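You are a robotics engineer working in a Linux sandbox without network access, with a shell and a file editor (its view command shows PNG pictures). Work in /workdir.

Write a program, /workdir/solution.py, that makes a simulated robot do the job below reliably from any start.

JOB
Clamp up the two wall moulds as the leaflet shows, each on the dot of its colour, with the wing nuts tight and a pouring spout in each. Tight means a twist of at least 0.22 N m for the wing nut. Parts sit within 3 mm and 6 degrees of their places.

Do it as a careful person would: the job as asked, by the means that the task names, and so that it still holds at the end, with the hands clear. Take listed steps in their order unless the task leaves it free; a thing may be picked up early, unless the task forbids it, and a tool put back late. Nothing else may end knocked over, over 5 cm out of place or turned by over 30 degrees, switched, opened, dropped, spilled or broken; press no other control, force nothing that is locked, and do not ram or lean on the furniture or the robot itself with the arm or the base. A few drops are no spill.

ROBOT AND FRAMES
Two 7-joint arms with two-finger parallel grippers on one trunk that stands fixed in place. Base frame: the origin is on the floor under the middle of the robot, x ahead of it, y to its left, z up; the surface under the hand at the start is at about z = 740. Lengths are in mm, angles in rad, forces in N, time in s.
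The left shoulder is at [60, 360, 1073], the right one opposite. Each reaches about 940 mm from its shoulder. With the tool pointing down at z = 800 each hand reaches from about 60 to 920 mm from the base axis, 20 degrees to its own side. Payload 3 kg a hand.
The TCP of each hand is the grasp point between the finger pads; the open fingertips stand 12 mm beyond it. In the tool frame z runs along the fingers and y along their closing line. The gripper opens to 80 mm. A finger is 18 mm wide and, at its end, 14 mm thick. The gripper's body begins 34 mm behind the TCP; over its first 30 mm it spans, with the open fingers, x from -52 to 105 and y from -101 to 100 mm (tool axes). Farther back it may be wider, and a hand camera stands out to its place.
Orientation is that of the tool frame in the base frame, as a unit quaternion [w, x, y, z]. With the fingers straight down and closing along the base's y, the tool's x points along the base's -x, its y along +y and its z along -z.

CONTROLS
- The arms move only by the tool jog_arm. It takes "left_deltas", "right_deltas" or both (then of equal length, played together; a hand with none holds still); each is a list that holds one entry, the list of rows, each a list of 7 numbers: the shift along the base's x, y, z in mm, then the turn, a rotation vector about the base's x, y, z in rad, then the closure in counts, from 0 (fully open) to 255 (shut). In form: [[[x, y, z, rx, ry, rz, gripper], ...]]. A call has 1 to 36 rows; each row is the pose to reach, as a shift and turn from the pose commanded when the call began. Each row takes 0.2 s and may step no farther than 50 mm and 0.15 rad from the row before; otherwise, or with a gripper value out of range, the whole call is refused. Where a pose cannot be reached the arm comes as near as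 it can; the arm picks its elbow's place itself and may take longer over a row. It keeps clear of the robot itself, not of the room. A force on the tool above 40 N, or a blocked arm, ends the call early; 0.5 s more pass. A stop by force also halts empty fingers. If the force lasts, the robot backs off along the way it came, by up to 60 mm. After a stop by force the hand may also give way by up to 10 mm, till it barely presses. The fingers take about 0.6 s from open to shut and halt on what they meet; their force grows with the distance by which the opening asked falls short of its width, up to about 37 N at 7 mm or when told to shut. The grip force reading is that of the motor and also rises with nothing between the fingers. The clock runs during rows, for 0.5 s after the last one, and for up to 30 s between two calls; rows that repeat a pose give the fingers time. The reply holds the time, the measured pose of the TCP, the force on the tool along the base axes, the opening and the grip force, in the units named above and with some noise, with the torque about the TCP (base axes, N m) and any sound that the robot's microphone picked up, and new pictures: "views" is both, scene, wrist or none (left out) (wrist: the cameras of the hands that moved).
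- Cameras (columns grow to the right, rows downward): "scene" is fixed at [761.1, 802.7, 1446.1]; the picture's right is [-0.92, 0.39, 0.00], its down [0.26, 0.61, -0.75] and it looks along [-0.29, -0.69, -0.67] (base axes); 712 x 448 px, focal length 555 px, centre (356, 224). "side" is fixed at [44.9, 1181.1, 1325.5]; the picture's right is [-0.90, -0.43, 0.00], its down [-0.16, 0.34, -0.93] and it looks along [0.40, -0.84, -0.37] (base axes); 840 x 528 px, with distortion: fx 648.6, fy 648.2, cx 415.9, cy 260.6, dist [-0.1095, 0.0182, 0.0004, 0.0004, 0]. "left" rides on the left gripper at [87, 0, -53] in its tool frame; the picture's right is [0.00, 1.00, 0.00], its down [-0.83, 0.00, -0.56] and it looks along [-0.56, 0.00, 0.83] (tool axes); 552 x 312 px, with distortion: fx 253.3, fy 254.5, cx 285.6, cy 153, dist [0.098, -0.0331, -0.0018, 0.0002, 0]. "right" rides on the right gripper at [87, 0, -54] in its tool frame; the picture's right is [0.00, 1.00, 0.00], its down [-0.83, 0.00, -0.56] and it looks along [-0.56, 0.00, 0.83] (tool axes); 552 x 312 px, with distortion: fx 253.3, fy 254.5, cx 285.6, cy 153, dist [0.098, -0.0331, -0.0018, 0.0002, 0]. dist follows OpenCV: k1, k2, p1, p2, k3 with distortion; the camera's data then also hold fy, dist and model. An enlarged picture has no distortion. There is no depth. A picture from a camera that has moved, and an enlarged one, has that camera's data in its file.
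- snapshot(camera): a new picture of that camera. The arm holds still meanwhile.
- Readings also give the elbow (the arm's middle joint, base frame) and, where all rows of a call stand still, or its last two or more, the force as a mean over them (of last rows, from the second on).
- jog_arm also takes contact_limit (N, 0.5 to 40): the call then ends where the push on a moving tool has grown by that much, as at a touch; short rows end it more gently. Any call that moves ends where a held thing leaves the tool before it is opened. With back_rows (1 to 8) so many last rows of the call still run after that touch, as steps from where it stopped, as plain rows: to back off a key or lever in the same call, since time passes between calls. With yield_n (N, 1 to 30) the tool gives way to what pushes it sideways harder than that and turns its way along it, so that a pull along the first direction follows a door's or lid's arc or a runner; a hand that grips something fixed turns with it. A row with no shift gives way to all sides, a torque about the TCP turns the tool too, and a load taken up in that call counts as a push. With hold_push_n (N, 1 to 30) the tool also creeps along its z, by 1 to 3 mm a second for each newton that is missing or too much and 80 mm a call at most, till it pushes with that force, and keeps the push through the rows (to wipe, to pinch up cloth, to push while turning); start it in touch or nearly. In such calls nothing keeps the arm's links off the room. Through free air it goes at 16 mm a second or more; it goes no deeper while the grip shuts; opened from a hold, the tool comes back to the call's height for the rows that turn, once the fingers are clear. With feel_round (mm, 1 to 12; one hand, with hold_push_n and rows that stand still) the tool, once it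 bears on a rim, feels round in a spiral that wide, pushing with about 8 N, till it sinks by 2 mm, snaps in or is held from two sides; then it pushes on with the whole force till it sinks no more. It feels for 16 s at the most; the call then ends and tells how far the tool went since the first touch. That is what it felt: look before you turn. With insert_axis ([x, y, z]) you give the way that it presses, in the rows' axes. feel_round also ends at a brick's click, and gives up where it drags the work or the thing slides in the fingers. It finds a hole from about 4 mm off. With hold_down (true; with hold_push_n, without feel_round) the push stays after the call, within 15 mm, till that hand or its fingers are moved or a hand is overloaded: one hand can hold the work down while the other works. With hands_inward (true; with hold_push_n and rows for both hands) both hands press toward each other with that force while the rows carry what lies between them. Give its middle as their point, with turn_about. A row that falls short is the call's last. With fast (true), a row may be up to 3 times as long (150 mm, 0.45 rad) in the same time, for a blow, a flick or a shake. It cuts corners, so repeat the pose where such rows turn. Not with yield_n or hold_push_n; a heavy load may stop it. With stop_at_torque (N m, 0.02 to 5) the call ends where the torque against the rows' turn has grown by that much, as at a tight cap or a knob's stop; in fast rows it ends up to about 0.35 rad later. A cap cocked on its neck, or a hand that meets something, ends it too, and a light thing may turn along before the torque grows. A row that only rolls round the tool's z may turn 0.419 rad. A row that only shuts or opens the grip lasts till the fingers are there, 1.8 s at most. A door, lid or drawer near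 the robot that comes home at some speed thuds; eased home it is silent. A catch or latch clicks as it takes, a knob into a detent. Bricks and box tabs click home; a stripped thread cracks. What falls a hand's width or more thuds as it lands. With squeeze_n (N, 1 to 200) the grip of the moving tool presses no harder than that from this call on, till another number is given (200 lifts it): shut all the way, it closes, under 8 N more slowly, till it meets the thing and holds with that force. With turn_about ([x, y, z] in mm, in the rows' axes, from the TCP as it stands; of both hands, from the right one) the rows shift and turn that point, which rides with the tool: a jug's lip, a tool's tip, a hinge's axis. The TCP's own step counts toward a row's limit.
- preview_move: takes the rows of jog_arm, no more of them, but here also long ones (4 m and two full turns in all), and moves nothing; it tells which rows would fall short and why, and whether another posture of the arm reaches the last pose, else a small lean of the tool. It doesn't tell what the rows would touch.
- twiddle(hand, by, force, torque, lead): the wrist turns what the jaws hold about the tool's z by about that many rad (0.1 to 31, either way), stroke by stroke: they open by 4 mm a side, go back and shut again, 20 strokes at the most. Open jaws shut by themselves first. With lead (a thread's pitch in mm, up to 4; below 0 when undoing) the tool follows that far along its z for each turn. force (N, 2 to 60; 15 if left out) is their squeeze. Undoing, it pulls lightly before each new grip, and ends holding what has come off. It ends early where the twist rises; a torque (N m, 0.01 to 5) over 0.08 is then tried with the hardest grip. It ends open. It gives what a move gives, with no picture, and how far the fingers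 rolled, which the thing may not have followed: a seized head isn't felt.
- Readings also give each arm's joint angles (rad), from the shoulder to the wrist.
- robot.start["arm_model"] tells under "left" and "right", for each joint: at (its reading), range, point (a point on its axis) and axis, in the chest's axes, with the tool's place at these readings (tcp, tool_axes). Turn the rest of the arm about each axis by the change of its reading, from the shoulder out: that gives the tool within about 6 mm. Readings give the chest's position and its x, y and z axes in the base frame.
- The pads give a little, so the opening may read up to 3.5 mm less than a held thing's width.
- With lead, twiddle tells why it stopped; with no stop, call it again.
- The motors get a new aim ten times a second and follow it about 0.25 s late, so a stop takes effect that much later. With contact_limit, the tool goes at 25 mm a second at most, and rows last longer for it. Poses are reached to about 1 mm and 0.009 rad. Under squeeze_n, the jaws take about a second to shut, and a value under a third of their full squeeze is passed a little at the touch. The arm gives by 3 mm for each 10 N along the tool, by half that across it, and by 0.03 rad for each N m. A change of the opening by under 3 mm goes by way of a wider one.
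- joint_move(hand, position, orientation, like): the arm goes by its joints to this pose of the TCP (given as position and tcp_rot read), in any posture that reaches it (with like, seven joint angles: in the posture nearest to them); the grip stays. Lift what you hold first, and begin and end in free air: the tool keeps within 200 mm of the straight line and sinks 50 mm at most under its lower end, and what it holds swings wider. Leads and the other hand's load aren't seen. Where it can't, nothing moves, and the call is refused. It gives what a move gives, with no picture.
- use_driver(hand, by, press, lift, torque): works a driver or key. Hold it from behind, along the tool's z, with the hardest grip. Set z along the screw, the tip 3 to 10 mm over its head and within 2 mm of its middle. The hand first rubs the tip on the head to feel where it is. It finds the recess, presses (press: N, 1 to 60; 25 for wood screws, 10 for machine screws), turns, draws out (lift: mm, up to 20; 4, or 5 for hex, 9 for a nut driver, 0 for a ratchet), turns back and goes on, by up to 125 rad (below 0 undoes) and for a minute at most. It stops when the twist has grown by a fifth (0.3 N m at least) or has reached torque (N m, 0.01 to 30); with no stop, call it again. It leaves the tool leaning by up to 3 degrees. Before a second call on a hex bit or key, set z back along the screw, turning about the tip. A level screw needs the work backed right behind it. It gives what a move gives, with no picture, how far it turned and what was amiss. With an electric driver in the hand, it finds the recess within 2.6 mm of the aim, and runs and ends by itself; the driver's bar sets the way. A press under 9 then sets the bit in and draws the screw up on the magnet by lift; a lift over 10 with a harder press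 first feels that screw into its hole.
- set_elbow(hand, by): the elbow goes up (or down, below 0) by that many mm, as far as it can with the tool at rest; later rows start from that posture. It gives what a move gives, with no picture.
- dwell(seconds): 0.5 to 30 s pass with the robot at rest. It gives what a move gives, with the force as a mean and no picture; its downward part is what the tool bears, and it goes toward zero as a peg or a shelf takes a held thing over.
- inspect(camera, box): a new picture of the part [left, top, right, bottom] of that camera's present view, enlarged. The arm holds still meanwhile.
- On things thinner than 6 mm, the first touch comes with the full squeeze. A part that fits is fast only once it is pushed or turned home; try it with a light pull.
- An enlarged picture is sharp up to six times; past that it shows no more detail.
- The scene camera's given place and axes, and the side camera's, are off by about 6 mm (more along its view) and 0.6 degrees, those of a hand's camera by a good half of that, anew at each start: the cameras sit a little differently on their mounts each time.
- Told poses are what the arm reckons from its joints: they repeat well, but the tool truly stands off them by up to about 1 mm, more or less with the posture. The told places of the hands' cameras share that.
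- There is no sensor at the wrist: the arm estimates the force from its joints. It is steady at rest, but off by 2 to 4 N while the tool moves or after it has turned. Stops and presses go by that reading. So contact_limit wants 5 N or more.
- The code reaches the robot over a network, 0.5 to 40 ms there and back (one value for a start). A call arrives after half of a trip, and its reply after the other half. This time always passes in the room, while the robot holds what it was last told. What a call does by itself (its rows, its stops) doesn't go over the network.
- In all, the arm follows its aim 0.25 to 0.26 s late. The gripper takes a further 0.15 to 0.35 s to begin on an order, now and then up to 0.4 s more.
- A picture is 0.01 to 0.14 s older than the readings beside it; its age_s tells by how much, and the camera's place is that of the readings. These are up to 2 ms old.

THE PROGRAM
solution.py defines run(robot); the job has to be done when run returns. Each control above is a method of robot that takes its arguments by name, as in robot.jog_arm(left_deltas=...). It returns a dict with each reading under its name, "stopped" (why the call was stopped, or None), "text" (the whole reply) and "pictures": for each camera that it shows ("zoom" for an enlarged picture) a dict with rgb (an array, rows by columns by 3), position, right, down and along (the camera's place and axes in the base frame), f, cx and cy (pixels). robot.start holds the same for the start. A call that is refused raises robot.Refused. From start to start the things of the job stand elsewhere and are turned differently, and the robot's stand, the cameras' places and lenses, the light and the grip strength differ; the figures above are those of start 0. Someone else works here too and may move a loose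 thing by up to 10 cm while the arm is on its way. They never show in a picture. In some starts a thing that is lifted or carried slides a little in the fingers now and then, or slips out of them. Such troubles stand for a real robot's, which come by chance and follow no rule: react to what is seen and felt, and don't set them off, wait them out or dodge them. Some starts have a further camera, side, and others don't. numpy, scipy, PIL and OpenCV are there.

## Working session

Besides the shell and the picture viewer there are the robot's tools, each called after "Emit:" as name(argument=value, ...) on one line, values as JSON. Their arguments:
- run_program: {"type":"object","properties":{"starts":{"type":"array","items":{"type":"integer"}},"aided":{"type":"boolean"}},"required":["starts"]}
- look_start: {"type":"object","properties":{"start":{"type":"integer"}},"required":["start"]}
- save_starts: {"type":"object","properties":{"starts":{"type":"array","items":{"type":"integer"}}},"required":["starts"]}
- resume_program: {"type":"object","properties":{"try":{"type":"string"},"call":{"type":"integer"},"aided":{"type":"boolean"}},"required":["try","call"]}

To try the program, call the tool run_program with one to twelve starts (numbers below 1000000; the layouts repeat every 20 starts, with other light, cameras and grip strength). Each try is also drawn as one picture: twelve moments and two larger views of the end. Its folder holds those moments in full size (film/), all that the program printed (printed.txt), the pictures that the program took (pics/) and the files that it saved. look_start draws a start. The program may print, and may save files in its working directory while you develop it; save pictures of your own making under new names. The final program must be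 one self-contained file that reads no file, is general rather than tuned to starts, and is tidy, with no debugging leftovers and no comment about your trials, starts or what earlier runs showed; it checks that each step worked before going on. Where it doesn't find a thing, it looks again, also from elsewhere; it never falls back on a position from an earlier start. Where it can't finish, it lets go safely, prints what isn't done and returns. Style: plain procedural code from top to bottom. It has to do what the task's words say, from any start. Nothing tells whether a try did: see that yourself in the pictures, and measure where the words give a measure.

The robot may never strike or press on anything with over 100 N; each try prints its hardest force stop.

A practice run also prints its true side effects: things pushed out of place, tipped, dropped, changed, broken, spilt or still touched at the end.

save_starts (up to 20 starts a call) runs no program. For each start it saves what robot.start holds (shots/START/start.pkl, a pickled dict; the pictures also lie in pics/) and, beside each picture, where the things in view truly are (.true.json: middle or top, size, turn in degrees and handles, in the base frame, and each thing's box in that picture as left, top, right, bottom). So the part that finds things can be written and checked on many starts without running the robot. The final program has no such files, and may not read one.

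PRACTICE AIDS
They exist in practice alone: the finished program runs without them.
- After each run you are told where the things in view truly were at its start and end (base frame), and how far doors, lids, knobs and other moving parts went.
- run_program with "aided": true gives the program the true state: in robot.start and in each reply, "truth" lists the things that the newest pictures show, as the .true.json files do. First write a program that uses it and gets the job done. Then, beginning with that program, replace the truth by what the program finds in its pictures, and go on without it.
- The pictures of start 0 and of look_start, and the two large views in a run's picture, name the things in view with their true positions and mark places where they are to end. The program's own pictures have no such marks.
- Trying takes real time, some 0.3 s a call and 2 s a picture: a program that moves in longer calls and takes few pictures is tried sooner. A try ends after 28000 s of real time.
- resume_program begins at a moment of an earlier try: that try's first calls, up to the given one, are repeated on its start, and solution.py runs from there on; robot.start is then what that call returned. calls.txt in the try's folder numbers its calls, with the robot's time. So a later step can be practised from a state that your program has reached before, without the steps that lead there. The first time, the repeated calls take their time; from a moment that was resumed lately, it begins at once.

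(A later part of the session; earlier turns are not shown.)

```bash
cd /workdir; cat src/h_find.py src/i_plan.py
```

```text
# ---------------------------------------------------------------- finding things in pictures

CELL = 4
CELLS = grid(*map(np.arange, AREA_LOW, AREA_HIGH, (CELL, CELL)), 0)[:, :, 0]
# Range of hue in degrees and of strength, for each material.
COLOURS = {"grey": (-181, 181, -1, 0.12), "pink": (-40, 10, 0.2, 9), "brown": (16, 42, 0.22, 9),
           "amber": (55, 88, 0.65, 9), "blue": (-175, -115, 0.2, 9)}


def chroma(view):
    return -np.diff(np.log(cv2.blur(view["rgb"], (3, 3)).astype(np.float32) + 5), axis=2)


def colour_cast(views):
    """The tint that grey has in these views."""
    tints = np.concatenate([chroma(view)[::4, ::4].reshape(-1, 2) for view in views])
    cast = np.array([0.0, 0.03])
    for width in (0.14, 0.08):
        cast = np.median([cast, *tints[norm(tints - cast) < width]], 0)
    return cast


def covered(view, things):
    """The pixels of the view that the things cover."""
    mask = np.zeros(view["rgb"].shape[:2], np.uint8)
    for shape, pose in things:
        for solid in shape["solids"]:
            pixels = np.clip(project(view, apply(pose, solid["corners"])), -2e4, 2e4)
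            cv2.fillConvexPoly(mask, cv2.convexHull(pixels.round().astype(np.int32)), 1)
    return mask


def colour_map(views, colour, height):
    """For each cell of the table, the share of the views that show the colour at that height above it."""
    low, high, weak, strong = COLOURS[colour]
    votes, voters = np.zeros((2, *CELLS.shape[:2]), np.float32)
    for view in views:
        tint = chroma(view) - state["cast"][view["hand"]]
        hue = np.degrees(np.arctan2(tint[..., 1], tint[..., 0]))
        mask = (hue > low) & (hue < high) & (norm(tint) > weak) & (norm(tint) < strong)
        mask &= covered(view, things(["leaflet"])) == 0
        pixels = project(view, CELLS + (TABLE + height) * UP)
        votes += inside(view, pixels) * sample(cv2.blur(mask.astype(np.float32), (3, 3)), pixels)
        voters += inside(view, pixels)
    return votes / np.maximum(voters, 1) * (on_table(CELLS, 50) if "board" in state["poses"] else 1)


def peaks(scores, least, count, apart):
    """The cells with the highest scores that lie so far apart."""
    cells = []
    while len(cells) < count and scores.max() > least:
        cells.append(np.unravel_index(scores.argmax(), scores.shape))
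        scores = np.where(norm(CELLS - CELLS[cells[-1]]) < apart, least, scores)
    return cells


def patches(marks, yaws, count, apart):
    """Level poses at which the marks (map, place along x, length, width) best lie on patches of their maps."""
    scores = np.zeros((len(yaws), *CELLS.shape[:2]), np.float32)
    for shares, x, length, width in marks:
        half = int((np.hypot(abs(x) + length / 2, width / 2) + 20) / CELL)
        steps = CELL * np.arange(-half, half + 1)
        for score, yaw in zip(scores, yaws):
            own = apply(shift(-x) @ turn(z=-yaw), grid(steps, steps, 0)[:, :, 0])
            out = (np.abs(own[..., :2]) - [length / 2, width / 2]).max(-1)
            body, rim = out <= 0, (out > 2) & (out < 12)
            kernel = (body / body.sum() - 0.6 * rim / rim.sum()) / len(marks)
            score += cv2.filter2D(shares, -1, kernel, borderType=cv2.BORDER_CONSTANT)
    best = scores.argmax(0)
    return [shift(*CELLS[cell]) @ turn(z=yaws[best[cell]]) for cell in peaks(scores.max(0), 0.2, count, apart)]


def missing(names):
    return [name for name in names if name not in state["poses"] and name not in dict.fromkeys(
        held[0] for held in state["held"].values())]


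def showing(views, point, border=20):
    return [view for view in views if inside(view, project(view, point), border)]


def find_furniture(views):
    """Finds the work board, which lies across in front of the robot, and the leaflet that stands behind it."""
    level = {"reaches": (16, 10, 6, 3, 2), "leeway": (20, 20, 0.001, 1e-5, 1e-5, 0.1)}
    state["poses"].pop("leaflet", None)
    grey = colour_map(views, "grey", 8)
    guesses = patches([(grey, 0, 660, 300)], np.linspace(-0.6, 0.6, 31) - np.pi / 2, 1, 0)
    if accept("board", [fit(SHAPES["board"], shift(z=TABLE) @ guess, views, **level) for guess in guesses], 0.08):
        board = state["poses"]["board"]
        behind = apply(inv(board), CELLS)[..., 1]
        marks = [(grey * (behind > 158) * (behind < 250), 0, 425, 24)]
        guesses = patches(marks, yaw_of(board) + np.linspace(-0.1, 0.1, 11), 4, 12)
        accept("leaflet", [fit(SHAPES["leaflet"], guess @ shift(0, y, TABLE), views, **level)
                           for guess in guesses for y in (-12, -35)], 0.08)


def find_plate(views):
    """Finds the plate by the colours of its dots, or of what has been put on them."""
    if "bar" in state["placed"]:
        marks = [(colour_map(views, "brown", 70), 0, 270, 50)]
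        guesses = [guess @ turn(z=yaw) for guess in patches(marks, circle(60, np.pi), 1, 0) for yaw in circle(2)]
        guesses = [guess for guess in guesses if guess[:3, 0] @ state["poses"]["bar"][:3, 0] * state["placed"]["bar"][0, 0] > 0]
    else:
        marks = [(colour_map(views, colour, 45), x, 85, 55) if f"{colour} keyed half" in state["placed"]
                 else (colour_map(views, colour, 22), x, 23, 23) for colour, x in DOTS.items()]
        guesses = patches(marks, circle(90), 2, 30)
    whole = assembly()
    return accept("plate", [fit(whole, shift(z=TABLE + height) @ guess, views, reaches=(10, 7, 5, 3, 2, 1))
                            for guess in guesses for height in (3, BOARD_HEIGHT)], 0.12)


def find_flat_parts(names, colour, views):
    """Finds the mould halves of one colour, or the bar, as plain blocks; their marks then tell which is which."""
    length, width, height = (270, 50, BAR_HEIGHT) if names == ["bar"] else (85, 55, HALF_HEIGHT)
    block = make_shape([box(-1, 1, -1, 1, -1, 1) * [length, width, height] / 2])
    for patch in patches([(colour_map(views, colour, 25), 0, length, width)], circle(45, np.pi), 3, length / 2):
        if not missing(names) or any(norm(patch[:2, 3] - pose[:2, 3]) < 15 for _, pose in things(names)):
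            continue
        under = apply(patch, grid(np.linspace(-0.4, 0.4, 25) * length, np.linspace(-0.4, 0.4, 5) * width, 0))
        guess = shift(z=height_at(height_map(all_but()), under).mean() + 3 + height / 2) @ patch
        middle, others = guess[:3, 3], all_but("board")
        half = np.ptp(apply(guess, block["corners"]), axis=0) / 2 + 8
        near = look_twice(middle, 200 + length / 2, half)
        if not near:
            continue
        leans = (0, 0), (0.2, 0), (-0.2, 0), (0, 15 / length), (0, -15 / length)
        groups = [[guess @ turn(z=yaw) @ turn(*lean) for yaw in (-0.04, 0, 0.04)] for lean in leans]
        pose = fit(block, best_fit(block, groups, near[:1], others, 18, 2)[0], near, others, (6, 4, 3, 2, 1))[0]
        guesses = [pose @ turn(z=yaw) @ attitude @ shift(z=-height / 2)
                   for attitude in ATTITUDES[kind_of(names[0])][:2] for yaw in circle(2)]
        fits = [(name, fit(shape_of(name), guess, near, others, (1.5, 1, 1))) for name in missing(names) for guess in guesses]
        name, found = max(fits, key=lambda entry: merit(entry[1]))
        accept(name, [found], 0.45)


def odd_spots(views, count):
    """Places where the views show crossing edges that no known thing accounts for, the plainest first."""
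    known = all_but()
    votes, voters = np.zeros((2, *CELLS.shape[:2]), np.float32)
    ground = height_at(cv2.erode(height_map(known), np.ones((13, 13))), CELLS)
    for view in views:
        weight = 1 - 0.7 * covered(view, all_but("board")).astype(np.float32)
        marks = [apply(pose, shape["points"][seen_edges(view, shape, pose)]) for shape, pose in known]
        for pixel in project(view, np.vstack(marks)).round().astype(int).tolist():
            cv2.circle(weight, pixel, 5, 0, -1)
        weight[cv2.dilate(covered(view, things(["leaflet"]) + view["near"]), np.ones((15, 15))) > 0] = 0
        right, down = slopes_of(view["rgb"], 1.3)
        xx, xy, yy = (cv2.GaussianBlur((a * b).sum(2) * weight, (0, 0), 8)
                      for a, b in ((right, right), (right, down), (down, down)))
        crossing = np.sqrt(np.maximum((xx + yy) / 2 - np.hypot((xx - yy) / 2, xy), 0))
        pixels = project(view, CELLS + (ground[..., None] + 10) * UP)
        votes += inside(view, pixels, 12) * sample(crossing, pixels)
        voters += inside(view, pixels, 12)
    return [CELLS[cell] for cell in peaks(votes / np.maximum(voters, 1) * on_table(CELLS, 50), 0.008, count, 24)]


def fit_small_part(name, spot, views):
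    """Fits of a nut or a spout near the spot, for the ways in which it may lie."""
    steps = np.arange(-15, 16, 2)
    around = height_at(height_map(all_but(name)), spot + grid(steps, steps, 0))
    grounds = {round(height) for height in np.percentile(around, (15, 65), method="nearest")}
    fits = []
    for attitude in ATTITUDES[kind_of(name)]:
        yaws = circle(24) if abs(attitude[2, 2]) < 0.99 else circle(12 if "nut" in name else 1, np.pi)
        groups = [[resting(name, turn(z=yaw) @ attitude, (*spot[:2], ground)) for yaw in yaws] for ground in grounds]
        if views and all(hits.mean() < 0.66 for _, hits in fits):
            fits.append(best_fit(shape_of(name), groups, views, all_but(name)))
    return fits


def find_small_parts(names, spots):
    for spot in spots:
        known = [middle_of(name, state["poses"][name]) for name in named("nut") + named("spout") if name in state["poses"]]
        if missing(names) and all(norm((middle - spot)[:2]) > 18 for middle in known):
            near = look_twice(spot + (TABLE + 25) * UP, 220, (35, 35, 25))
            name = missing(names)[0]
            accept(name, fit_small_part(name, spot, near), 0.46)


def look_again(name):
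    """Measures a part that has just been let go, and gives the views of it."""
    pose = state["poses"].pop(name)
    middle, half = middle_of(name, pose), np.ptp(apply(pose, shape_of(name)["corners"]), axis=0) / 2 + 25
    views = look_twice(middle, 170 + half.max(), half)
    groups = [[pose @ turn(z=yaw)] for yaw in np.linspace(-0.4, 0.4, 1 if is_small(name) else 9) * (not is_small(name))]
    fits = [best_fit(shape_of(name), groups, views, all_but(), spread=9)] if views else []
    if is_small(name) and all(hits.mean() < 0.6 for _, hits in fits):
        fits += fit_small_part(name, middle * [1, 1, 0], views)
    if not accept(name, fits, 0.46):
        raise Trouble(f"the {name} is not where it was left")
    return views


def survey(offset=0.0):
    """Looks over the whole table, makes sure of the things that are known and finds those that are not."""
    stations = [np.array([x + offset, y, TABLE + 10]) for k, y in enumerate((-290 - abs(offset), 15, 320 + abs(offset)))
                for x in (470, 650, 830)[::(-1) ** k]]
    views = [view for point in stations for view in look(looker(point), point, 410, (130, 230, 0))]
    if len(state["calibrated"]) < 2:
        state["cast"] = {hand: colour_cast([view for view in views if view["hand"] == hand]) for hand in HANDS}
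        find_furniture(views)
        if missing(["board", "leaflet"]) or not find_plate(views):
            raise Trouble("the board, the leaflet or the plate is not to be seen")
        for hand in HANDS:
            calibrate(hand)
        find_furniture(views)
    elif not find_plate(views):
        raise Trouble("the plate is not to be seen")
    for name in [name for name in PLACES if name in state["poses"] and name not in state["placed"]]:
        pose = state["poses"].pop(name)
        accept(name, [fit(shape_of(name), pose, showing(views, pose[:3, 3], 0), all_but(), (2, 1))], 0.45)
    for colour, word in (*zip(DOTS, DOTS), ("brown", "bar")):
        if missing(named(word)):
            find_flat_parts(named(word), colour, views)
    cups = patches([(colour_map(views, "amber", 36), 0, 27, 27)], [0], 4, 26)
    find_small_parts(named("spout"), [cup[:3, 3] for cup in cups])
    find_small_parts(named("nut"), odd_spots(views, 7))


# ---------------------------------------------------------------- choosing grasps

def pinches(name, width, points, yaws, pads):
    """Grasps that pinch a part at one of its points with one spot (x, z) of the pads, from any pitch that is possible.

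    Points and spots come with a cost."""
    hand, part = make_shape(HAND_BODIES, spacing=50), skin_of(shape_of(name), 1.2 if width < 40 else 4)
    grasps = []
    for (*point, one), yaw, pitch, (x, z, two) in itertools.product(points, yaws, circle(24), pads):
        tool = shift(*point) @ turn(z=yaw) @ turn(y=pitch) @ DOWN @ shift(-x, 0, -z)
        own = apply(inv(tool), part)
        gripped = np.r_[0, own[(np.abs(own[:, 0]) < 8.8) & (np.abs(own[:, 2] - 2.3) < 9.3), 1]]
        if max(abs(gripped.max() - width / 2), abs(gripped.min() + width / 2)) < 0.8 and all(
                (own[::9] @ solid["planes"][:, :3].T + solid["planes"][:, 3]).max(1).min() > 6 for solid in hand["solids"]):
            grasps.append((tool, width, one + two))
    return grasps


HUB_GRASP, SWEEP, NUT_GAP = 15.0, 1.9, 48.0
ACROSS = circle(2) + np.pi / 2
TIP_PADS = [(0, 4.4, 0), (0, 7, 0.4), (-4, 6.4, 0.2), (4, 6.4, 0.2), (-6, 8.5, 0.8), (6, 8.5, 0.8)]
# For each kind of part: the tool's poses in the part's axes, the widths between the pads and the costs.
GRASPS = {kind: tuple(map(np.array, zip(*grasps))) for kind, grasps in {
    "half": pinches("pink keyed half", 55.0, [(x, 0, 9, abs(x) / 30) for x in (0, -12, 12, -28, 28)], circle(2),
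                    [(0, 5, 0), (0, 10, 0.5), (0, 13, 1.5), (0, 15.5, 3)]),
    "bar": pinches("bar", 50.0, [(x, 0, 6, abs(x) / 20) for x in (0, -20, 20, -40, 40)], circle(2),
                   [(0, 7.5, 0), (0, 11, 1.5)]),
    "nut": pinches("nut", 16.0, [(0, 0, 6, 0)], circle(2), [(0, HUB_GRASP - 6, 0)])
    + pinches("nut", 3.4, [(x, 0, 16, 0.5) for x in (-14, 14)], circle(2), [(0, 9, 0), (0, 10.5, 1)])
    + pinches("nut", 36.0, [(0, 0, 13, 0)], ACROSS, TIP_PADS)
    + pinches("nut", 35.0, [(0, 0, 13, 1)], [*ACROSS - 0.36, *ACROSS + 0.36], TIP_PADS),
    "spout": pinches("spout", 30.0, [(0, 0, 39, 0)], circle(12), [(0, 2, 0), (0, 7, 0.5)]),
}.items()}


def stud_tool(hand, plate, name, angle, height=BAR_TOP):
    """The tool round a nut at this height on its stud, turned by an angle from the middle of the wrist's range."""
    yaw = angle - SIDE[hand] * np.pi / 2 - yaw_of(plate)
    return plate @ shift(PLACES[name][0, 3], 0, height + HUB_GRASP) @ turn(z=yaw) @ DOWN


def sweep_costs(plates, name, maps):
    """What it costs each hand to turn a nut, for each pose of the plate."""
    costs = []
    for k, hand in enumerate(HANDS):
        tools = np.array([stud_tool(hand, plate, name, angle) for plate in plates for angle in np.linspace(-SWEEP, SWEEP, 9)])
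        costs.append(rate(tools, np.full(len(tools), NUT_GAP), maps)[0][k].reshape(len(plates), -1).max(1))
    return np.array(costs)


def goals(name):
    """The poses on the plate that are all as good as the part's place. A nut is set on so that half a turn can follow."""
    if "nut" in name:
        yaws = circle(2) - yaw_of(state["poses"]["plate"])
    else:
        yaws = circle(1 if "keyed" in name else 12 if "spout" in name else 2)
    return np.array([PLACES[name] @ turn(z=yaw) for yaw in yaws])


def grasp_costs(poses, grasps, maps):
    """Costs (by hand, pose and grasp) and openings (by pose and grasp) for a part at each of the poses."""
    tools, widths, extra = grasps
    rated = [rate((poses[k:k + 20, None] @ tools).reshape(-1, 4, 4), np.tile(widths, len(poses[k:k + 20])), maps)
             for k in range(0, len(poses), 20)]
    costs, gaps = (np.hstack(parts) for parts in zip(*rated))
    return costs.reshape(2, len(poses), -1) + extra, gaps.reshape(len(poses), -1)


def goal_costs(name, grasps, maps, drop=0.0):
    """The same for a part at its goals. A nut has to be held by its hub, from above, with room to turn it."""
    plate = state["poses"]["plate"]
    costs, gaps = grasp_costs(shift(z=drop) @ plate @ goals(name), grasps, maps)
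    if "nut" in name:
        for cost, hand, sweep in zip(costs, HANDS, sweep_costs([plate], name, maps)):
            off = inv(stud_tool(hand, plate, name, np.pi / 2, PLACES[name][2, 3])) @ plate @ goals(name)[:, None] @ grasps[0]
            cost += np.where((off[..., 0, 0] > 0.8) & (off[..., 2, 2] > 0.975) & (norm(off[..., :2, 3]) < 7), sweep, np.inf)
    return costs, gaps


def rests(name, maps, every):
    """Pairs of poses on free, level ground near the robot: where the part can be let go, and how it then lies."""
    attitudes, points = ATTITUDES[kind_of(name)], skin_of(shape_of(name), 8)
    pairs = [(attitude, attitude) for attitude in attitudes["spout" in name:]]
    if kind_of(name) in ("nut", "half"):
        pairs += [(turn(*unit(rotvec(attitudes[2])) * tilt), turn()) for tilt in (-0.52, -0.26, 0.26, 0.52)]
    spots = grid(np.arange(400, 800, 20), np.arange(-440, 441, 20), 0).reshape(-1, 3)
    spots = spots[on_table(spots, 90)]
    spots[:, 2] = height_at(maps[0], spots)
    crowd = height_at(cv2.blur(maps[BODY_MARGIN], (120, 120)), spots) - spots[:, 2]
    spots = spots[np.argsort(norm(spots[:, :2] - [560, 0]) + 25 * np.abs(crowd))]
    spots, lowest, result = spots[spots[:, 2] < TABLE + BOARD_HEIGHT + 2], cv2.erode(maps[0], np.ones((21, 21))), []
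    for (put, rest), yaw in itertools.product(pairs if every else pairs[:1], circle(8)):
        under = apply(resting(name, turn(z=yaw) @ put, np.zeros(3)), points) + spots[:, None]
        free = spots[height_at(maps[BODY_MARGIN], under).max(1) < height_at(lowest, under).min(1) + 1]
        for spot in [*free[:1], *free[norm(free - free[:1]) > 150][:1]]:
            result.append([resting(name, turn(z=yaw) @ attitude, spot) for attitude in (put, rest)])
    if not result:
        raise Trouble(f"there is no room to put the {name} down")
    return np.array(result)


def plan(name, direct=True):
    """Hand, grasp and stops for a part, or None if there is no way.

    Stops are the poses, with their onward costs, at which it may be put down if it cannot go to its place at once."""
    maps, grasps = obstacles(name), GRASPS[kind_of(name)]
    here = grasp_costs(state["poses"][name][None], grasps, maps)[0][:, 0] + state["misgivings"][name]
    onward = goal_costs(name, grasps, obstacles(*loose()))[0].min(1)
    total, stops = here + onward + (0 if direct else np.inf), None
    for every in (False, True):
        if np.isfinite(here.min() + onward.min()) and total.min() > here.min() + (30 if every else 7):
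            pairs = rests(name, maps, every)
            put, take = (grasp_costs(pairs[:, k], grasps, maps)[0] for k in (0, 1))
            for _ in range(4):
                rest = (take + onward[:, None]).min((0, 2)) + 4 + 4 * norm((pairs[:, 0] - pairs[:, 1])[:, :3, 2])
                by_stop = (put + rest[:, None]).min(1)
                onward = np.minimum(onward, by_stop)
            if (here + by_stop).min() < total.min():
                total, stops = here + by_stop, (pairs[:, 0], rest)
    hand, grasp = np.unravel_index(total.argmin(), total.shape)
    return (HANDS[hand], grasp, stops) if np.isfinite(total).any() else None


def graspable(name, maps):
    return np.isfinite(grasp_costs(state["poses"][name][None], GRASPS[kind_of(name)], maps)[0]).any()


def slides(name, maps):
    """Poses on level ground to which a thing can be slid in a straight line."""
    pose = levelled(name, state["poses"][name])
    points, lowest = apply(pose, skin_of(shape_of(name), 5)), cv2.erode(maps[0], np.ones((3, 3)))
    poses = []
    for angle in circle(24):
        offsets = np.outer(np.arange(0, 160, 5), turn(z=angle)[:3, 0])
        ground = height_at(lowest, points + offsets[:, None])
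        blocked = np.cumsum(np.diff(ground.max(1)) > 2)
        poses += [shift(*offsets[k]) @ shift(z=ground[k].max() - points[:, 2].min()) @ pose
                  for k in (3, 4, 6, 9, 13, 18, 24, 30) if not blocked[k] and np.ptp(ground[k]) < 2]
    if not poses:
        raise Trouble(f"the {name} is hemmed in")
    return np.array(poses)
```

```bash
cd /workdir; cat src/j_hands.py src/k_nuts.py src/z_run.py; cat exp/dev3.py exp/e9.py
```

```text
# ---------------------------------------------------------------- picking up and putting down

# How far each kind of part goes down from where it first meets its pins, keys, studs or hole.
ENTRIES = {"keyed": 7.0, "holed": 5.0, "bar": 22.0, "nut": 4.0, "spout": 20.0}
# How far a part may sink when it is let go because the fingertips have touched down first.
DROP = 2.5


def corners_of(name, pose):
    return apply(pose, shape_of(name)["corners"])


def above(hand, tool):
    return shift(z=max(55, -cruise_room(hand, [tool])[0])) @ tool


def drawn_back(tool):
    return shift(*25 * way_out(tool)) @ tool


def rise(hand):
    back = drawn_back(state["aim"][hand])
    return move(hand, back, above(hand, back), stride=14, free=False)


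def feel(hand, target, limit=8.0, pace=1.0):
    """Goes toward the target in short rows till something is touched, and tells whether it was."""
    start = state["aim"][hand]
    count = int(min(norm((target - start)[:3, 3]) / pace + 1, 36))
    return bool(send(hand, between(hand, start, target, np.arange(1, count + 1) / count), contact_limit=limit)["stopped"])


def arrive(hand, tool):
    """Feels the way to a tool pose, and tells whether the hand got there."""
    return any(not feel(hand, tool, 9, 2.5) or norm((tool_pose(hand) - tool)[:3, 3]) < 3 for _ in range(2))


def last_look(hand, name):
    """Makes sure that a thing under the hand still lies where it did."""
    pose, shape = state["poses"][name], assembly() if name == "plate" else shape_of(name)
    views = [picture(hand, corners_of(name, pose), 20)]
    found = best_fit(shape, [[pose]], views, all_but(name, *state["placed"]), spread=3, leeway=(3, 3, 3, 0.1, 0.1, 0.1))
    if not accept(name, [found], 0.42):
        raise Trouble(f"the {name} is no longer where it was")


def reach_for(hand, name, grasp, gap):
    """Brings the fingers to just above their place on a thing, and gives that place."""
    travel(hand, above(hand, drawn_back(state["poses"][name] @ grasp)))
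    grip(hand, gap)
    last_look(hand, name)
    move(hand, drawn_back(state["poses"][name] @ grasp), stride=14)
    last_look(hand, name)
    move(hand, drawn_back(state["poses"][name] @ grasp))
    return state["poses"][name] @ grasp


def take_hold(hand, tool, width, squeeze=200):
    """Feels the way to the tool pose and shuts the fingers there. Tells whether they hold a thing so wide."""
    gap = state["gap"][hand]
    if not arrive(hand, tool):
        return False
    grip(hand, 0, squeeze_n=squeeze)
    held = fills(hand, width)
    if not held:
        grip(hand, gap)
    return held


def fills(hand, width):
    return max(width - 4.5, 0.8) < reading(hand, "opening") < width + 2.5


def measure_seat(hand):
    """Sees how the part sits in the fingers now."""
    name, seat, width = state["held"][hand]
    if not fills(hand, width):
        raise Trouble(f"the {name} has slipped from the fingers")
    views = [picture(hand, corners_of(name, tool_pose(hand) @ seat), 25)]
    shape, tool = shape_of(name), views[0]["tool"]
    slid = [[tool @ turn(y=pitch) @ shift(x, 0, z) @ seat for x in (-7, 0, 7) for z in (-3, 0, 3, 6)]
            for pitch in np.linspace(-0.5, 0.5, 11)]
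    pose, hits = max((best_fit(shape, groups, views, spread=4.5) for groups in ([[tool @ seat]], slid)), key=merit)
    if hits.mean() < 0.35:
        raise Trouble(f"the {name} is not to be seen in the fingers")
    state["held"][hand] = name, inv(tool) @ pose, width


def held_grasp(hand):
    _, seat, width = state["held"][hand]
    return inv(seat)[None], np.array([width]), 0


def pick(hand, name, number):
    grasp, width, _ = (values[number] for values in GRASPS[kind_of(name)])
    gap = rate((state["poses"][name] @ grasp)[None], width[None], obstacles(name))[1][0]
    tool = reach_for(hand, name, grasp, gap)
    if not take_hold(hand, tool, width, 25 if "spout" in name else 200):
        state["misgivings"][name] += 3 * (norm((GRASPS[kind_of(name)][0] - grasp)[:, :3, 3]) < 5)
        raise Trouble(f"the fingers did not get hold of the {name}")
    seat = inv(tool_pose(hand)) @ state["poses"].pop(name)
    state["held"][hand] = name, seat, width
    rise(hand)
    measure_seat(hand)


def hover(hand, pose, lift):
    """Brings the held part to a pose, lifted by a vector, and gives the opening with which to let go there."""
    maps = obstacles()
    for stage in ("above", "near", "there"):
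        costs, gaps = grasp_costs(shift(z=DROP) @ pose[None], held_grasp(hand), maps)
        if np.isinf(costs[HANDS.index(hand)]).all():
            raise Trouble(f"the {state['held'][hand][0]} sits badly in the fingers")
        tool = shift(*lift) @ pose @ inv(state["held"][hand][1])
        if stage == "above":
            travel(hand, above(hand, shift(z=-25) @ tool))
        elif move(hand, tool, stride=12)["stopped"]:
            raise Trouble(f"the {hand} hand was stopped ({state['reading']['stopped']})")
        if stage != "there":
            measure_seat(hand)
    return gaps[0, 0]


def let_go(hand, gap):
    name, seat, _ = state["held"].pop(hand)
    state["poses"][name] = tool_pose(hand) @ seat
    grip(hand, gap)
    rise(hand)


def set_down(hand, poses, onward):
    """Puts the held part down at the cheapest of the poses, and sees how it lies."""
    name = state["held"][hand][0]
    costs = grasp_costs(shift(z=DROP) @ poses, held_grasp(hand), obstacles())[0][HANDS.index(hand), :, 0] + onward
    if np.isinf(costs).all():
        raise Trouble(f"the {name} cannot be put down as it sits in the fingers")
    pose = poses[costs.argmin()]
    gap = hover(hand, pose, 10 * UP)
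    feel(hand, shift(z=-4) @ pose @ inv(state["held"][hand][1]), 6)
    let_go(hand, gap)
    look_again(name)


def put_away(hand):
    """Lowers what the hand holds onto free ground by touch alone, and lets go."""
    name, seat, _ = state["held"][hand]
    tools = np.array([shift(*middle_of(name, pose)[:2], CRUISE) @ turn(z=yaw_of(pose @ inv(seat) @ DOWN)) @ DOWN
                      for pose in rests(name, obstacles(), every=False)[:, 0]])
    costs = rate(shift(z=-65) @ tools, np.full(len(tools), 68), obstacles())[0][HANDS.index(hand)]
    travel(hand, above(hand, tools[costs.argmin()]))
    for _ in range(3):
        if feel(hand, shift(z=-90) @ state["aim"][hand], 8, 2.5):
            break
    let_go(hand, min(reading(hand, "opening") + 24, 80))


def put_in(hand, goal):
    """Lowers the held part into its place on the plate, feeling for the way; gives the opening to let go with."""
    name, seat, width = state["held"][hand]
    entry = next(depth for word, depth in ENTRIES.items() if word in name)
    sight_plate(hand, state["poses"]["plate"] @ goal @ inv(seat), goal, 150 if name == "bar" else 70)
    for offset in ((0, 0), (0, 0), (1.3, 0), (-1.3, 0), (0, 1.3), (0, -1.3)):
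        place = state["poses"]["plate"] @ shift(*offset) @ goal
        gap = hover(hand, place, (entry + 5) * place[:3, 2])
        start, home = state["aim"][hand], place @ inv(state["held"][hand][1])
        for _ in range(2):
            touched = feel(hand, shift(*-6 * place[:3, 2]) @ home)
            short = (tool_pose(hand) - home)[:3, 3] @ place[:3, 2]
            if touched and fills(hand, width) and -4.5 < short < 1.5:
                return gap
            if short > entry - 3 or short < 0:
                break
        move(hand, start, stride=6)
    raise Trouble(f"the {name} does not go into its place")


def nearest_goal(name):
    """The goal that is nearest to where a part lies, and how far its corners are from it."""
    own, corners = inv(state["poses"]["plate"]) @ state["poses"][name], shape_of(name)["corners"]
    if is_small(name):
        goal = PLACES[name] @ turn(z=yaw_of(own))
        goal[2, 3] = np.clip(own[2, 3], BAR_TOP, STUD_TOP - 2) if "nut" in name else goal[2, 3]
    else:
        goal = max(goals(name), key=lambda goal: goal[:3, 0] @ own[:3, 0])
    return goal, norm(apply(own, corners) - apply(goal, corners)).max()


def check_placed(name):
    """Counts the part as placed if it is seen in its place, and tells whether it is."""
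    views = look_again(name)
    accept("plate", [fit(assembly(), state["poses"]["plate"], views, things([name]), (3, 2, 1, 0.6))], 0.3)
    goal, miss = nearest_goal(name)
    if miss < 3:
        state["placed"][name] = goal
    return miss < 3


def drag(name, poses, costs):
    """Slides a part to the cheapest of the poses with the shut fingertips on its top, or the plate by its middle stud."""
    pose, maps = state["poses"][name], obstacles(name, *state["placed"] if name == "plate" else ())
    middle = middle_of(name, pose)
    turns = np.array([turn(z=yaw) @ turn(y=pitch) @ DOWN for yaw in circle(24) for pitch in np.linspace(-0.75, 0.75, 11)])
    if name == "plate":
        tools = shift(*apply(pose, [0, 0, STUD_TOP + 4 if "bar" in state["placed"] else 62])) @ turns
    else:
        top = height_at(widened(height_map(things([name])), 8), middle)
        tips = apply_all(turns, box(-9.7, 9.7, 0, 0, 12.4, 12.4))
        lowest = [tip[tip[:, 2] < tip[:, 2].min() + 1].mean(0) for tip in tips]
        tools = np.array([shift(*middle[:2], top) @ shift(*-tip) @ tool for tip, tool in zip(lowest, turns)])
    ways = np.array([middle_of(name, end) - middle for end in poses]) * [1, 1, 0]
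    costs, widths = costs + norm(ways) / 30, np.zeros(len(tools))
    start, order = rate(tools, widths, maps)[0], np.argsort(costs)[:12]
    totals = np.array([start + rate(shift(*ways[k]) @ tools, widths, maps)[0] + costs[k] for k in order])
    if np.isinf(totals).all():
        raise Trouble(f"the {name} cannot be got at")
    best, hand, number = np.unravel_index(totals.argmin(), totals.shape)
    hand, way, grasp = HANDS[hand], ways[order[best]], inv(pose) @ tools[number]
    if name == "plate":
        if not take_hold(hand, reach_for(hand, name, grasp, 24), 6):
            raise Trouble("the fingers did not get hold of the plate")
        feel(hand, shift(*way) @ state["aim"][hand], 25, 3)
        grip(hand, 24)
    else:
        reach_for(hand, name, grasp, 0)
        legs = int(norm(way) / 25) + 1
        for leg in range(legs):
            if not feel(hand, shift(z=-35) @ state["aim"][hand], 7):
                break
            pressed = shift(z=-2) @ state["aim"][hand]
            move(hand, pressed, shift(*way / legs) @ pressed, shift(*way / legs + 9 * UP) @ pressed, stride=6, free=False)
    rise(hand)
    state["poses"][name] = poses[order[best]]


# ---------------------------------------------------------------- wing nuts

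PITCH = 1.0
TWIST = 0.4  # N m that a nut is to bear, well over the 0.22 that is asked


def nut_angle(hand, pose):
    """The wrist's angle for a tool or nut pose, as stud_tool counts it."""
    return wrap(yaw_of(pose @ DOWN) + SIDE[hand] * np.pi / 2)


def stroke(hand, angle, pace, **options):
    """Turns the gripped nut clockwise on its stud by the angle, following the thread."""
    plate, start = state["poses"]["plate"], state["aim"][hand]
    axis = shift(*start[:3, 3] - plate[:3, 3]) @ plate
    if hand in state["held"]:
        axis[:3, 3] = (start @ state["held"][hand][1])[:3, 3]
    angles = np.linspace(0, angle, int(angle / pace) + 2)[1:]
    return send(hand, [axis @ turn(z=-a) @ shift(z=-PITCH * a / (2 * np.pi)) @ inv(axis) @ start for a in angles], **options)


def roll_to(hand, tool):
    """Takes the open fingers round the nut to the tool pose."""
    angle = nut_angle(hand, state["aim"][hand]) - nut_angle(hand, tool)
    for part in (0.5, 0.5) if abs(angle) > 3.1 else (1,):
        angles = np.linspace(0, part * angle, int(abs(part * angle) / 0.39) + 2)[1:]
        send(hand, [state["aim"][hand] @ turn(z=a) for a in angles])
    move(hand, tool, stride=10)


def watch_nut(hand, name):
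    """With the hand over a nut: measures where the plate is, and how the nut stands on its stud."""
    nut = state["placed"].pop(name)
    views = [picture(hand, apply(state["poses"]["plate"] @ nut, box(-40, 40, -40, 40, -10, 20)))]
    seen = accept("plate", [best_fit(assembly(), [[state["poses"]["plate"]]], views, things([name]), spread=4.5,
                                     leeway=(3, 3, 1, 0.003, 0.003, 0.05))], 0.25)
    stud = state["poses"]["plate"] @ shift(PLACES[name][0, 3], 0, nut[2, 3])
    groups = [[stud @ shift(z=z) @ turn(z=yaw) for yaw in circle(24, np.pi)] for z in (-1.5, 0, 1.5)]
    if seen and not accept(name, [best_fit(SHAPES["nut"], groups, views, things(["plate"]), spread=1.5,
                                           leeway=(0.3, 0.3, 3, 0.02, 0.02, 0.3))], 0.35):
        raise Trouble(f"the {name} is not to be seen on its stud")
    state["placed"][name] = inv(state["poses"]["plate"]) @ state["poses"][name]
    if not seen:
        raise Trouble("the plate is no longer where it was")
    return state["placed"][name]


def twist_reading(hand):
    return np.mean([call("dwell", seconds=0.5)[f"{hand}_ft_torque"][2] for _ in range(4)])


def start_nut(hand):
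    """Gives the nut that is held on its stud its first half turn."""
    name, seat, _ = state["held"][hand]
    stroke(hand, 3.1, 0.14, stop_at_torque=0.6)
    state["poses"][name] = tool_pose(hand) @ seat
    state["placed"][name] = inv(state["poses"]["plate"]) @ state["poses"][name]
    del state["held"][hand]
    grip(hand, NUT_GAP)


def go_to_nut(name):
    """Lowers the open fingers of the better placed hand round a nut on its stud, and tells which hand that is."""
    plate = state["poses"]["plate"]
    costs = sweep_costs([plate], name, obstacles(name, "plate"))[:, 0] + [0.5 * parked(hand) for hand in HANDS]
    if np.isinf(costs).all():
        raise Trouble(f"the {name} is out of reach")
    hand = HANDS[costs.argmin()]
    travel(hand, above(hand, stud_tool(hand, plate, name, np.pi / 2)))
    grip(hand, NUT_GAP, squeeze_n=200)
    height = watch_nut(hand, name)[2, 3]
    tool = stud_tool(hand, state["poses"]["plate"], name, np.pi / 2, height + 2)
    if not arrive(hand, tool):
        raise Trouble(f"the fingers met something on their way round the {name}")
    return hand


def feel_tight(hand, room, step):
    """Turns the gripped nut on in short steps till it resists, and gives the torque that is read then."""
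    idle = twist_reading(hand)
    while room > 0.05:
        stroke(hand, min(step, room), 0.101, stop_at_torque=0.45)
        room -= step
        twist = reading(hand, "ft_torque")[2] - idle
        if twist > TWIST and twist_reading(hand) - idle > TWIST + 0.08:
            return twist_reading(hand)
        step = 0.1 if twist > 0.2 else min(step + 0.02, 0.3)
    return None


def screw(hand, name):
    """Turns a nut down stroke by stroke till it bears the twist. That eases the other nuts, unless it hardly turns."""
    nut, turned_by = watch_nut(hand, name), 0.0
    for _ in range(24):
        angle = wrap(nut_angle(hand, state["poses"][name]) - SWEEP + np.pi / 2, np.pi) + SWEEP - np.pi / 2
        roll_to(hand, stud_tool(hand, state["poses"]["plate"], name, angle, max(nut[2, 3], BAR_TOP)))
        grip(hand, 0)
        room, loaded = min(angle + SWEEP, 3.1), None
        if nut[2, 3] > BAR_TOP + 2.2 and name not in state["down"]:
            stroke(hand, room, 0.39, stop_at_torque=0.6)
        else:
            loaded = feel_tight(hand, room, 0.1 if name in state["down"] else 0.3)
        rolled = angle - nut_angle(hand, tool_pose(hand))
        grip(hand, NUT_GAP)
        before, nut = nut, watch_nut(hand, name)
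        turned_by += rolled + wrap(yaw_of(before) - yaw_of(nut) - rolled, np.pi)
        if loaded is not None and nut[2, 3] < BAR_TOP + 2.2:
            state["down"].add(name)
            if loaded - twist_reading(hand) > TWIST:
                state["tight"] = {name} | (state["tight"] if turned_by < 0.3 else set())
                return rise(hand)
    raise Trouble(f"the {name} does not come tight")


# ---------------------------------------------------------------- the job

def begin(robot):
    state.update(robot=robot, reading=robot.start, poses={}, placed={}, held={}, calibrated=set(), down=set(), tight=set())
    state["misgivings"] = {name: np.zeros(len(GRASPS[kind_of(name)][0])) for name in PLACES}
    state["arms"] = {hand: arm_model(robot.start, hand) for hand in HANDS}
    state["lens"] = {hand: robot.start["pictures"][hand] for hand in HANDS}
    state["aim"] = {hand: tool_pose(hand) for hand in HANDS}
    state["mount"], state["gap"], state["landings"] = (dict.fromkeys(HANDS, value) for value in (MOUNT, 80.0, 1))


def to_do():
    """The parts that still need work, in order. Nuts that have been eased are tightened again before the spouts go in."""
    names = [name for name in PLACES if name not in (state["tight"] if "nut" in name else state["placed"])]
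    return sorted(names, key=lambda name: ("spout" in name, name in state["down"]))


def share_out():
    """Names like parts so that each goes to the place on its own side, or stays in the place where it is."""
    def cost(poses):
        ways = np.array([norm((state["poses"]["plate"] @ PLACES[name] - pose)[:2, 3]) for name, pose in zip(names, poses)])
        return (ways ** 2 + 1e6 * (ways > 6)).sum()

    for kind in ("nut", "spout"):
        names = [name for name in loose() if kind in name]
        state["poses"].update(zip(names, min(itertools.permutations(pose for _, pose in things(names)), key=cost)))


def bring_plate_near():
    """Slides the plate to where all nuts can be turned, if it is not there, and tells whether it had to."""
    maps = obstacles("plate", *state["placed"])

    def costs(plates):
        return np.max([sweep_costs(plates, name, maps).min(0) for name in named("nut")], 0)

    if len(state["tight"]) == len(STUDS) or np.isfinite(costs([shift(x=3) @ state["poses"]["plate"]])):
        return False
    poses = slides("plate", maps)
    drag("plate", poses, costs(shift(x=9) @ poses))
    return True


def in_the_way(current):
    """A part that should be moved early: it lies on the plate, or the clamped moulds would shut it in."""
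    plate = state["poses"]["plate"]
    for name in loose():
        before = [(shape_of(part), plate @ PLACES[part]) for part in itertools.takewhile(name.__ne__, PLACES)]
        over = (np.abs(apply(inv(plate) @ state["poses"][name], skin_of(shape_of(name), 8)))[:, :2] < [140, 38]).all(1)
        near = norm((state["poses"][name] - plate)[:3, 3]) < 280
        if name != current and (over.any() or near and not graspable(name, obstacles(*loose(), more=before))
                                and graspable(name, obstacles(name))):
            return name
    return None


def fetch(name, direct=True):
    """Does one move toward holding a part as its place needs: picks it up, puts it down anew, or gets at it."""
    route = plan(name, direct)
    if route:
        hand, number, stops = route
        pick(hand, name, number)
        if stops:
            set_down(hand, *stops)
        return
    for other in loose() if not graspable(name, obstacles(name)) else ():
        if other != name and graspable(name, obstacles(name, other)) and graspable(other, obstacles(other)):
            return fetch(other, direct=False)
    maps = obstacles(name)
    poses = slides(name, maps)
    drag(name, poses, grasp_costs(shift(x=10) @ poses, GRASPS[kind_of(name)], maps)[0].min((0, 2))
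         + grasp_costs(poses, GRASPS[kind_of(name)], maps)[0].min((0, 2)))
    look_again(name)


def set_aside(hand):
    pairs = rests(state["held"][hand][0], obstacles(), every=True)
    set_down(hand, pairs[:, 0], 8 * norm((pairs[:, 0] - np.eye(4))[:, :3, 2]))


def deliver(hand, name):
    """Puts the held part into its place, or down on the table if it cannot go there as it sits in the fingers."""
    held = state["held"][hand][0]
    costs = goal_costs(held, held_grasp(hand), obstacles(), DROP)[0][HANDS.index(hand), :, 0]
    if held != name or np.isinf(costs).all():
        return set_aside(hand)
    gap = put_in(hand, goals(name)[costs.argmin()])
    if "nut" in name:
        start_nut(hand)
        return screw(hand, name)
    let_go(hand, gap)
    if not check_placed(name):
        raise Trouble(f"the {name} does not sit in its place")


def advance(name):
    """Does the next thing that is needed to get the part into its place."""
    share_out()
    if state["held"]:
        deliver(next(iter(state["held"])), name)
    elif missing([name]):
        raise Trouble(f"the {name} has not been found")
    elif bring_plate_near():
        survey()
    elif name in state["placed"]:
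        screw(go_to_nut(name), name)
    elif nearest_goal(name)[1] > 6 or not check_placed(name):
        other = in_the_way(name)
        fetch(other or name, direct=other is None)


def free_hands(keep):
    """Opens fingers that are shut on a fixed thing and puts away what is held, unless it may be kept and sits well."""
    for hand in HANDS:
        opening = reading(hand, "opening")
        if opening < 0.8:
            state["held"].pop(hand, None)
        elif hand not in state["held"] and state["gap"][hand] == 0:
            grip(hand, min(opening + 12, 80))
        elif hand in state["held"] and not (keep and fills(hand, state["held"][hand][2])):
            put_away(hand)


def recover(setbacks):
    """After a setback, a part that is still held gets one more try; otherwise the table is looked over anew."""
    call("dwell", seconds=1)
    free_hands(keep=setbacks % 2)
    if not state["held"]:
        survey((0, 0, -60, 50, -30, 25)[setbacks % 6])


def attempt(step, *arguments):
    """Does a step, and tells whether it worked."""
    try:
        step(*arguments)
    except (Trouble, state["robot"].Refused) as trouble:
        print(f"Setback: {trouble}")
        return False
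    return True


def run(robot):
    begin(robot)
    setbacks, sure = dict.fromkeys(PLACES, 0), False
    for _ in range(150):
        name = next(iter(to_do()), None)
        if name is None or setbacks[name] > 9:
            break
        sure = attempt(advance, name) if sure else attempt(recover, setbacks[name])
        setbacks[name] += not sure
    attempt(free_hands, False)
    for hand in sorted(HANDS, key=parked):
        attempt(travel, hand, PARK[hand])
    print(f"Not done: {', '.join(to_do())}" if to_do() else "Both moulds are clamped up.")

import pickle, time, builtins, sys
np.set_printoptions(precision=2, suppress=True, linewidth=200)
DEV = {"calls": 0, "t0": time.time(), "views": [], "truth": {}, "n": 0}
def show(pose): return f"{pose[:3,3].round(1)} yaw {np.degrees(yaw_of(pose)):.1f} tilt {np.degrees(tilt_of(pose)):.1f}"
def small(E): return f"{E[:3,3]} {np.degrees(rotvec(E)).round(1)}"
def log(*a):
    with open("dev.txt", "a") as f: builtins.print(f"[{DEV['calls']} {state['reading'].get('clock')} {time.time()-DEV['t0']:.0f}]", *a, file=f)
def print(*a): log("PRINT", *a); builtins.print(*a)
_call = call
def call(name, **k):
    r = _call(name, **k); DEV["calls"] += 1
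    if r.get("truth"): DEV["last_truth"] = r["truth"]
    for h in HANDS:
        if f"{h}_deltas" in k or k.get("hand") == h:
            with open("joints.txt", "a") as f: builtins.print(DEV["calls"], name, h, *r[h + "_position"], *r[h + "_tcp_rot"], *r[h + "_joint angles"], *r[h + "_elbow"], file=f)
    x = [l for l in r["text"].split("\n") if not l.startswith(("left_", "right_", "chest", "left joints allow", "right joints allow", "clock", "stops so far"))]
    if x and name != "inspect": log("   reply:", " | ".join(x)[:110])
    return r
def truth_near(name, pose):
    key = "keyed" if "keyed" in name else "holed" if "holed" in name else kind_of(name); c = middle_of(name, pose)
    C = [t for t in DEV.get("last_truth", []) + state["robot"].start.get("truth", []) * (not state["placed"]) if key in t["name"] and "tilt" in t]
    if not C: return ""
    t = min(C, key=lambda t: norm(c - t["centre"]))
    return f"ERR {(c - t['centre']).round(1)} {wrap(np.degrees(yaw_of(pose)) - t['yaw'], 360 if key in ('keyed', 'plate') else 180):.1f} {np.degrees(tilt_of(pose)) - t['tilt']:.1f}"
def caller():
    f = sys._getframe(2)
    while f.f_code.co_name in ("look", "look_twice", "<listcomp>", "<genexpr>"): f = f.f_back
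    return f.f_code.co_name
_picture = picture
def picture(hand, points, margin=6):
    v = _picture(hand, points, margin); DEV["view"] = v
    DEV["views"].append({"tag": caller(), "c": np.mean(points, 0), "opening": float(reading(hand, "opening")), "call": DEV["calls"], **{a: v[a] for a in ("hand", "rgb", "tool", "f", "centre")}})
    return v
def draw(tag, shape, pose):
    v = DEV["view"]; im = v["rgb"].copy()
    for u in project(v, apply(pose, shape["points"][seen_edges(v, shape, pose)])): cv2.circle(im, tuple(np.round(u * 16).astype(int).tolist()), 8, (0, 255, 0), -1, cv2.LINE_AA, 4)
    cv2.imwrite(f"o{DEV['calls']:04d}_{tag.replace(' ', '_')}.jpg", im[..., ::-1])
_accept = accept
def accept(name, fits, least):
    ok = _accept(name, fits, least)
    if fits:
        b = max(fits, key=merit); log("accept" if ok else "REJECT", sys._getframe(1).f_code.co_name, name, show(b[0]), f"q {b[1].mean():.2f}/{len(b[1])}", truth_near(name, b[0]))
        draw(name, assembly() if name == "plate" else shape_of(name), b[0])
    return ok
def dump(): pickle.dump({"log": DEV["views"], "truth": state["robot"].start.get("truth"), "state": {k: v for k, v in state.items() if k not in ("robot", "reading")}}, open("log.pkl", "wb"))

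def traced(fn, fmt=None):
    def g(*a, **k):
        log(">", fn.__name__, *[x for x in a if isinstance(x, (str, int, float, np.integer))])
        return fn(*a, **k)
    return g
for _n in "pick set_down put_in drag check_placed set_aside survey start_nut fetch put_away screw go_to_nut recover".split(): globals()[_n] = traced(globals()[_n])
_ms = measure_seat
def measure_seat(hand):
    old = state["held"][hand][1]; global best_fit; _b = best_fit; Q = []
    def best_fit(*a, **k): r = _b(*a, **k); Q.append(round(float(r[1].mean()), 2)); return r
    try: _ms(hand)
    finally:
        best_fit = _b
        name, seat, _ = state["held"][hand]
        log("seat", name, "change", small(seat @ inv(old)), "q", Q, "open", reading(hand, "opening")); draw("seat", shape_of(name), DEV["view"]["tool"] @ seat)
_feel = feel
def feel(hand, target, *a, **k):
    r = _feel(hand, target, *a, **k); log("feel", r, "left", (tool_pose(hand) - target)[:3, 3], "F", reading(hand, "wrist_force")); return r
def twist_reading(hand):
    T = np.array([call("dwell", seconds=0.5)[f"{hand}_ft_torque"][2] for _ in range(4)]); log("twist", T, T.mean().round(2)); return T.mean()
_stroke = stroke
def stroke(hand, angle, pace, **k):
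    r = _stroke(hand, angle, pace, **k); DEV.setdefault("T", []).append(f"{angle:.2f}:{reading(hand, 'ft_torque')[2]}{'!' if r['stopped'] else ''}"); return r
_watch = watch_nut
def watch_nut(hand, name):
    if DEV.get("T"): log("strokes", *DEV.pop("T"))
    p = _watch(hand, name); log("NUT", name, f"z {p[2,3]:.2f} yaw {wrap(yaw_of(p), np.pi):.2f}", "plate", show(state["poses"]["plate"]), sorted(state["tight"])); return p
_ng = nearest_goal
def nearest_goal(name):
    r = _ng(name)
    if r[1] < 20: log("miss", name, round(r[1], 2))
    return r
_run = run
def run(robot):
    try: _run(robot)
    finally: dump(); print(round(time.time() - DEV["t0"]), "s")
```

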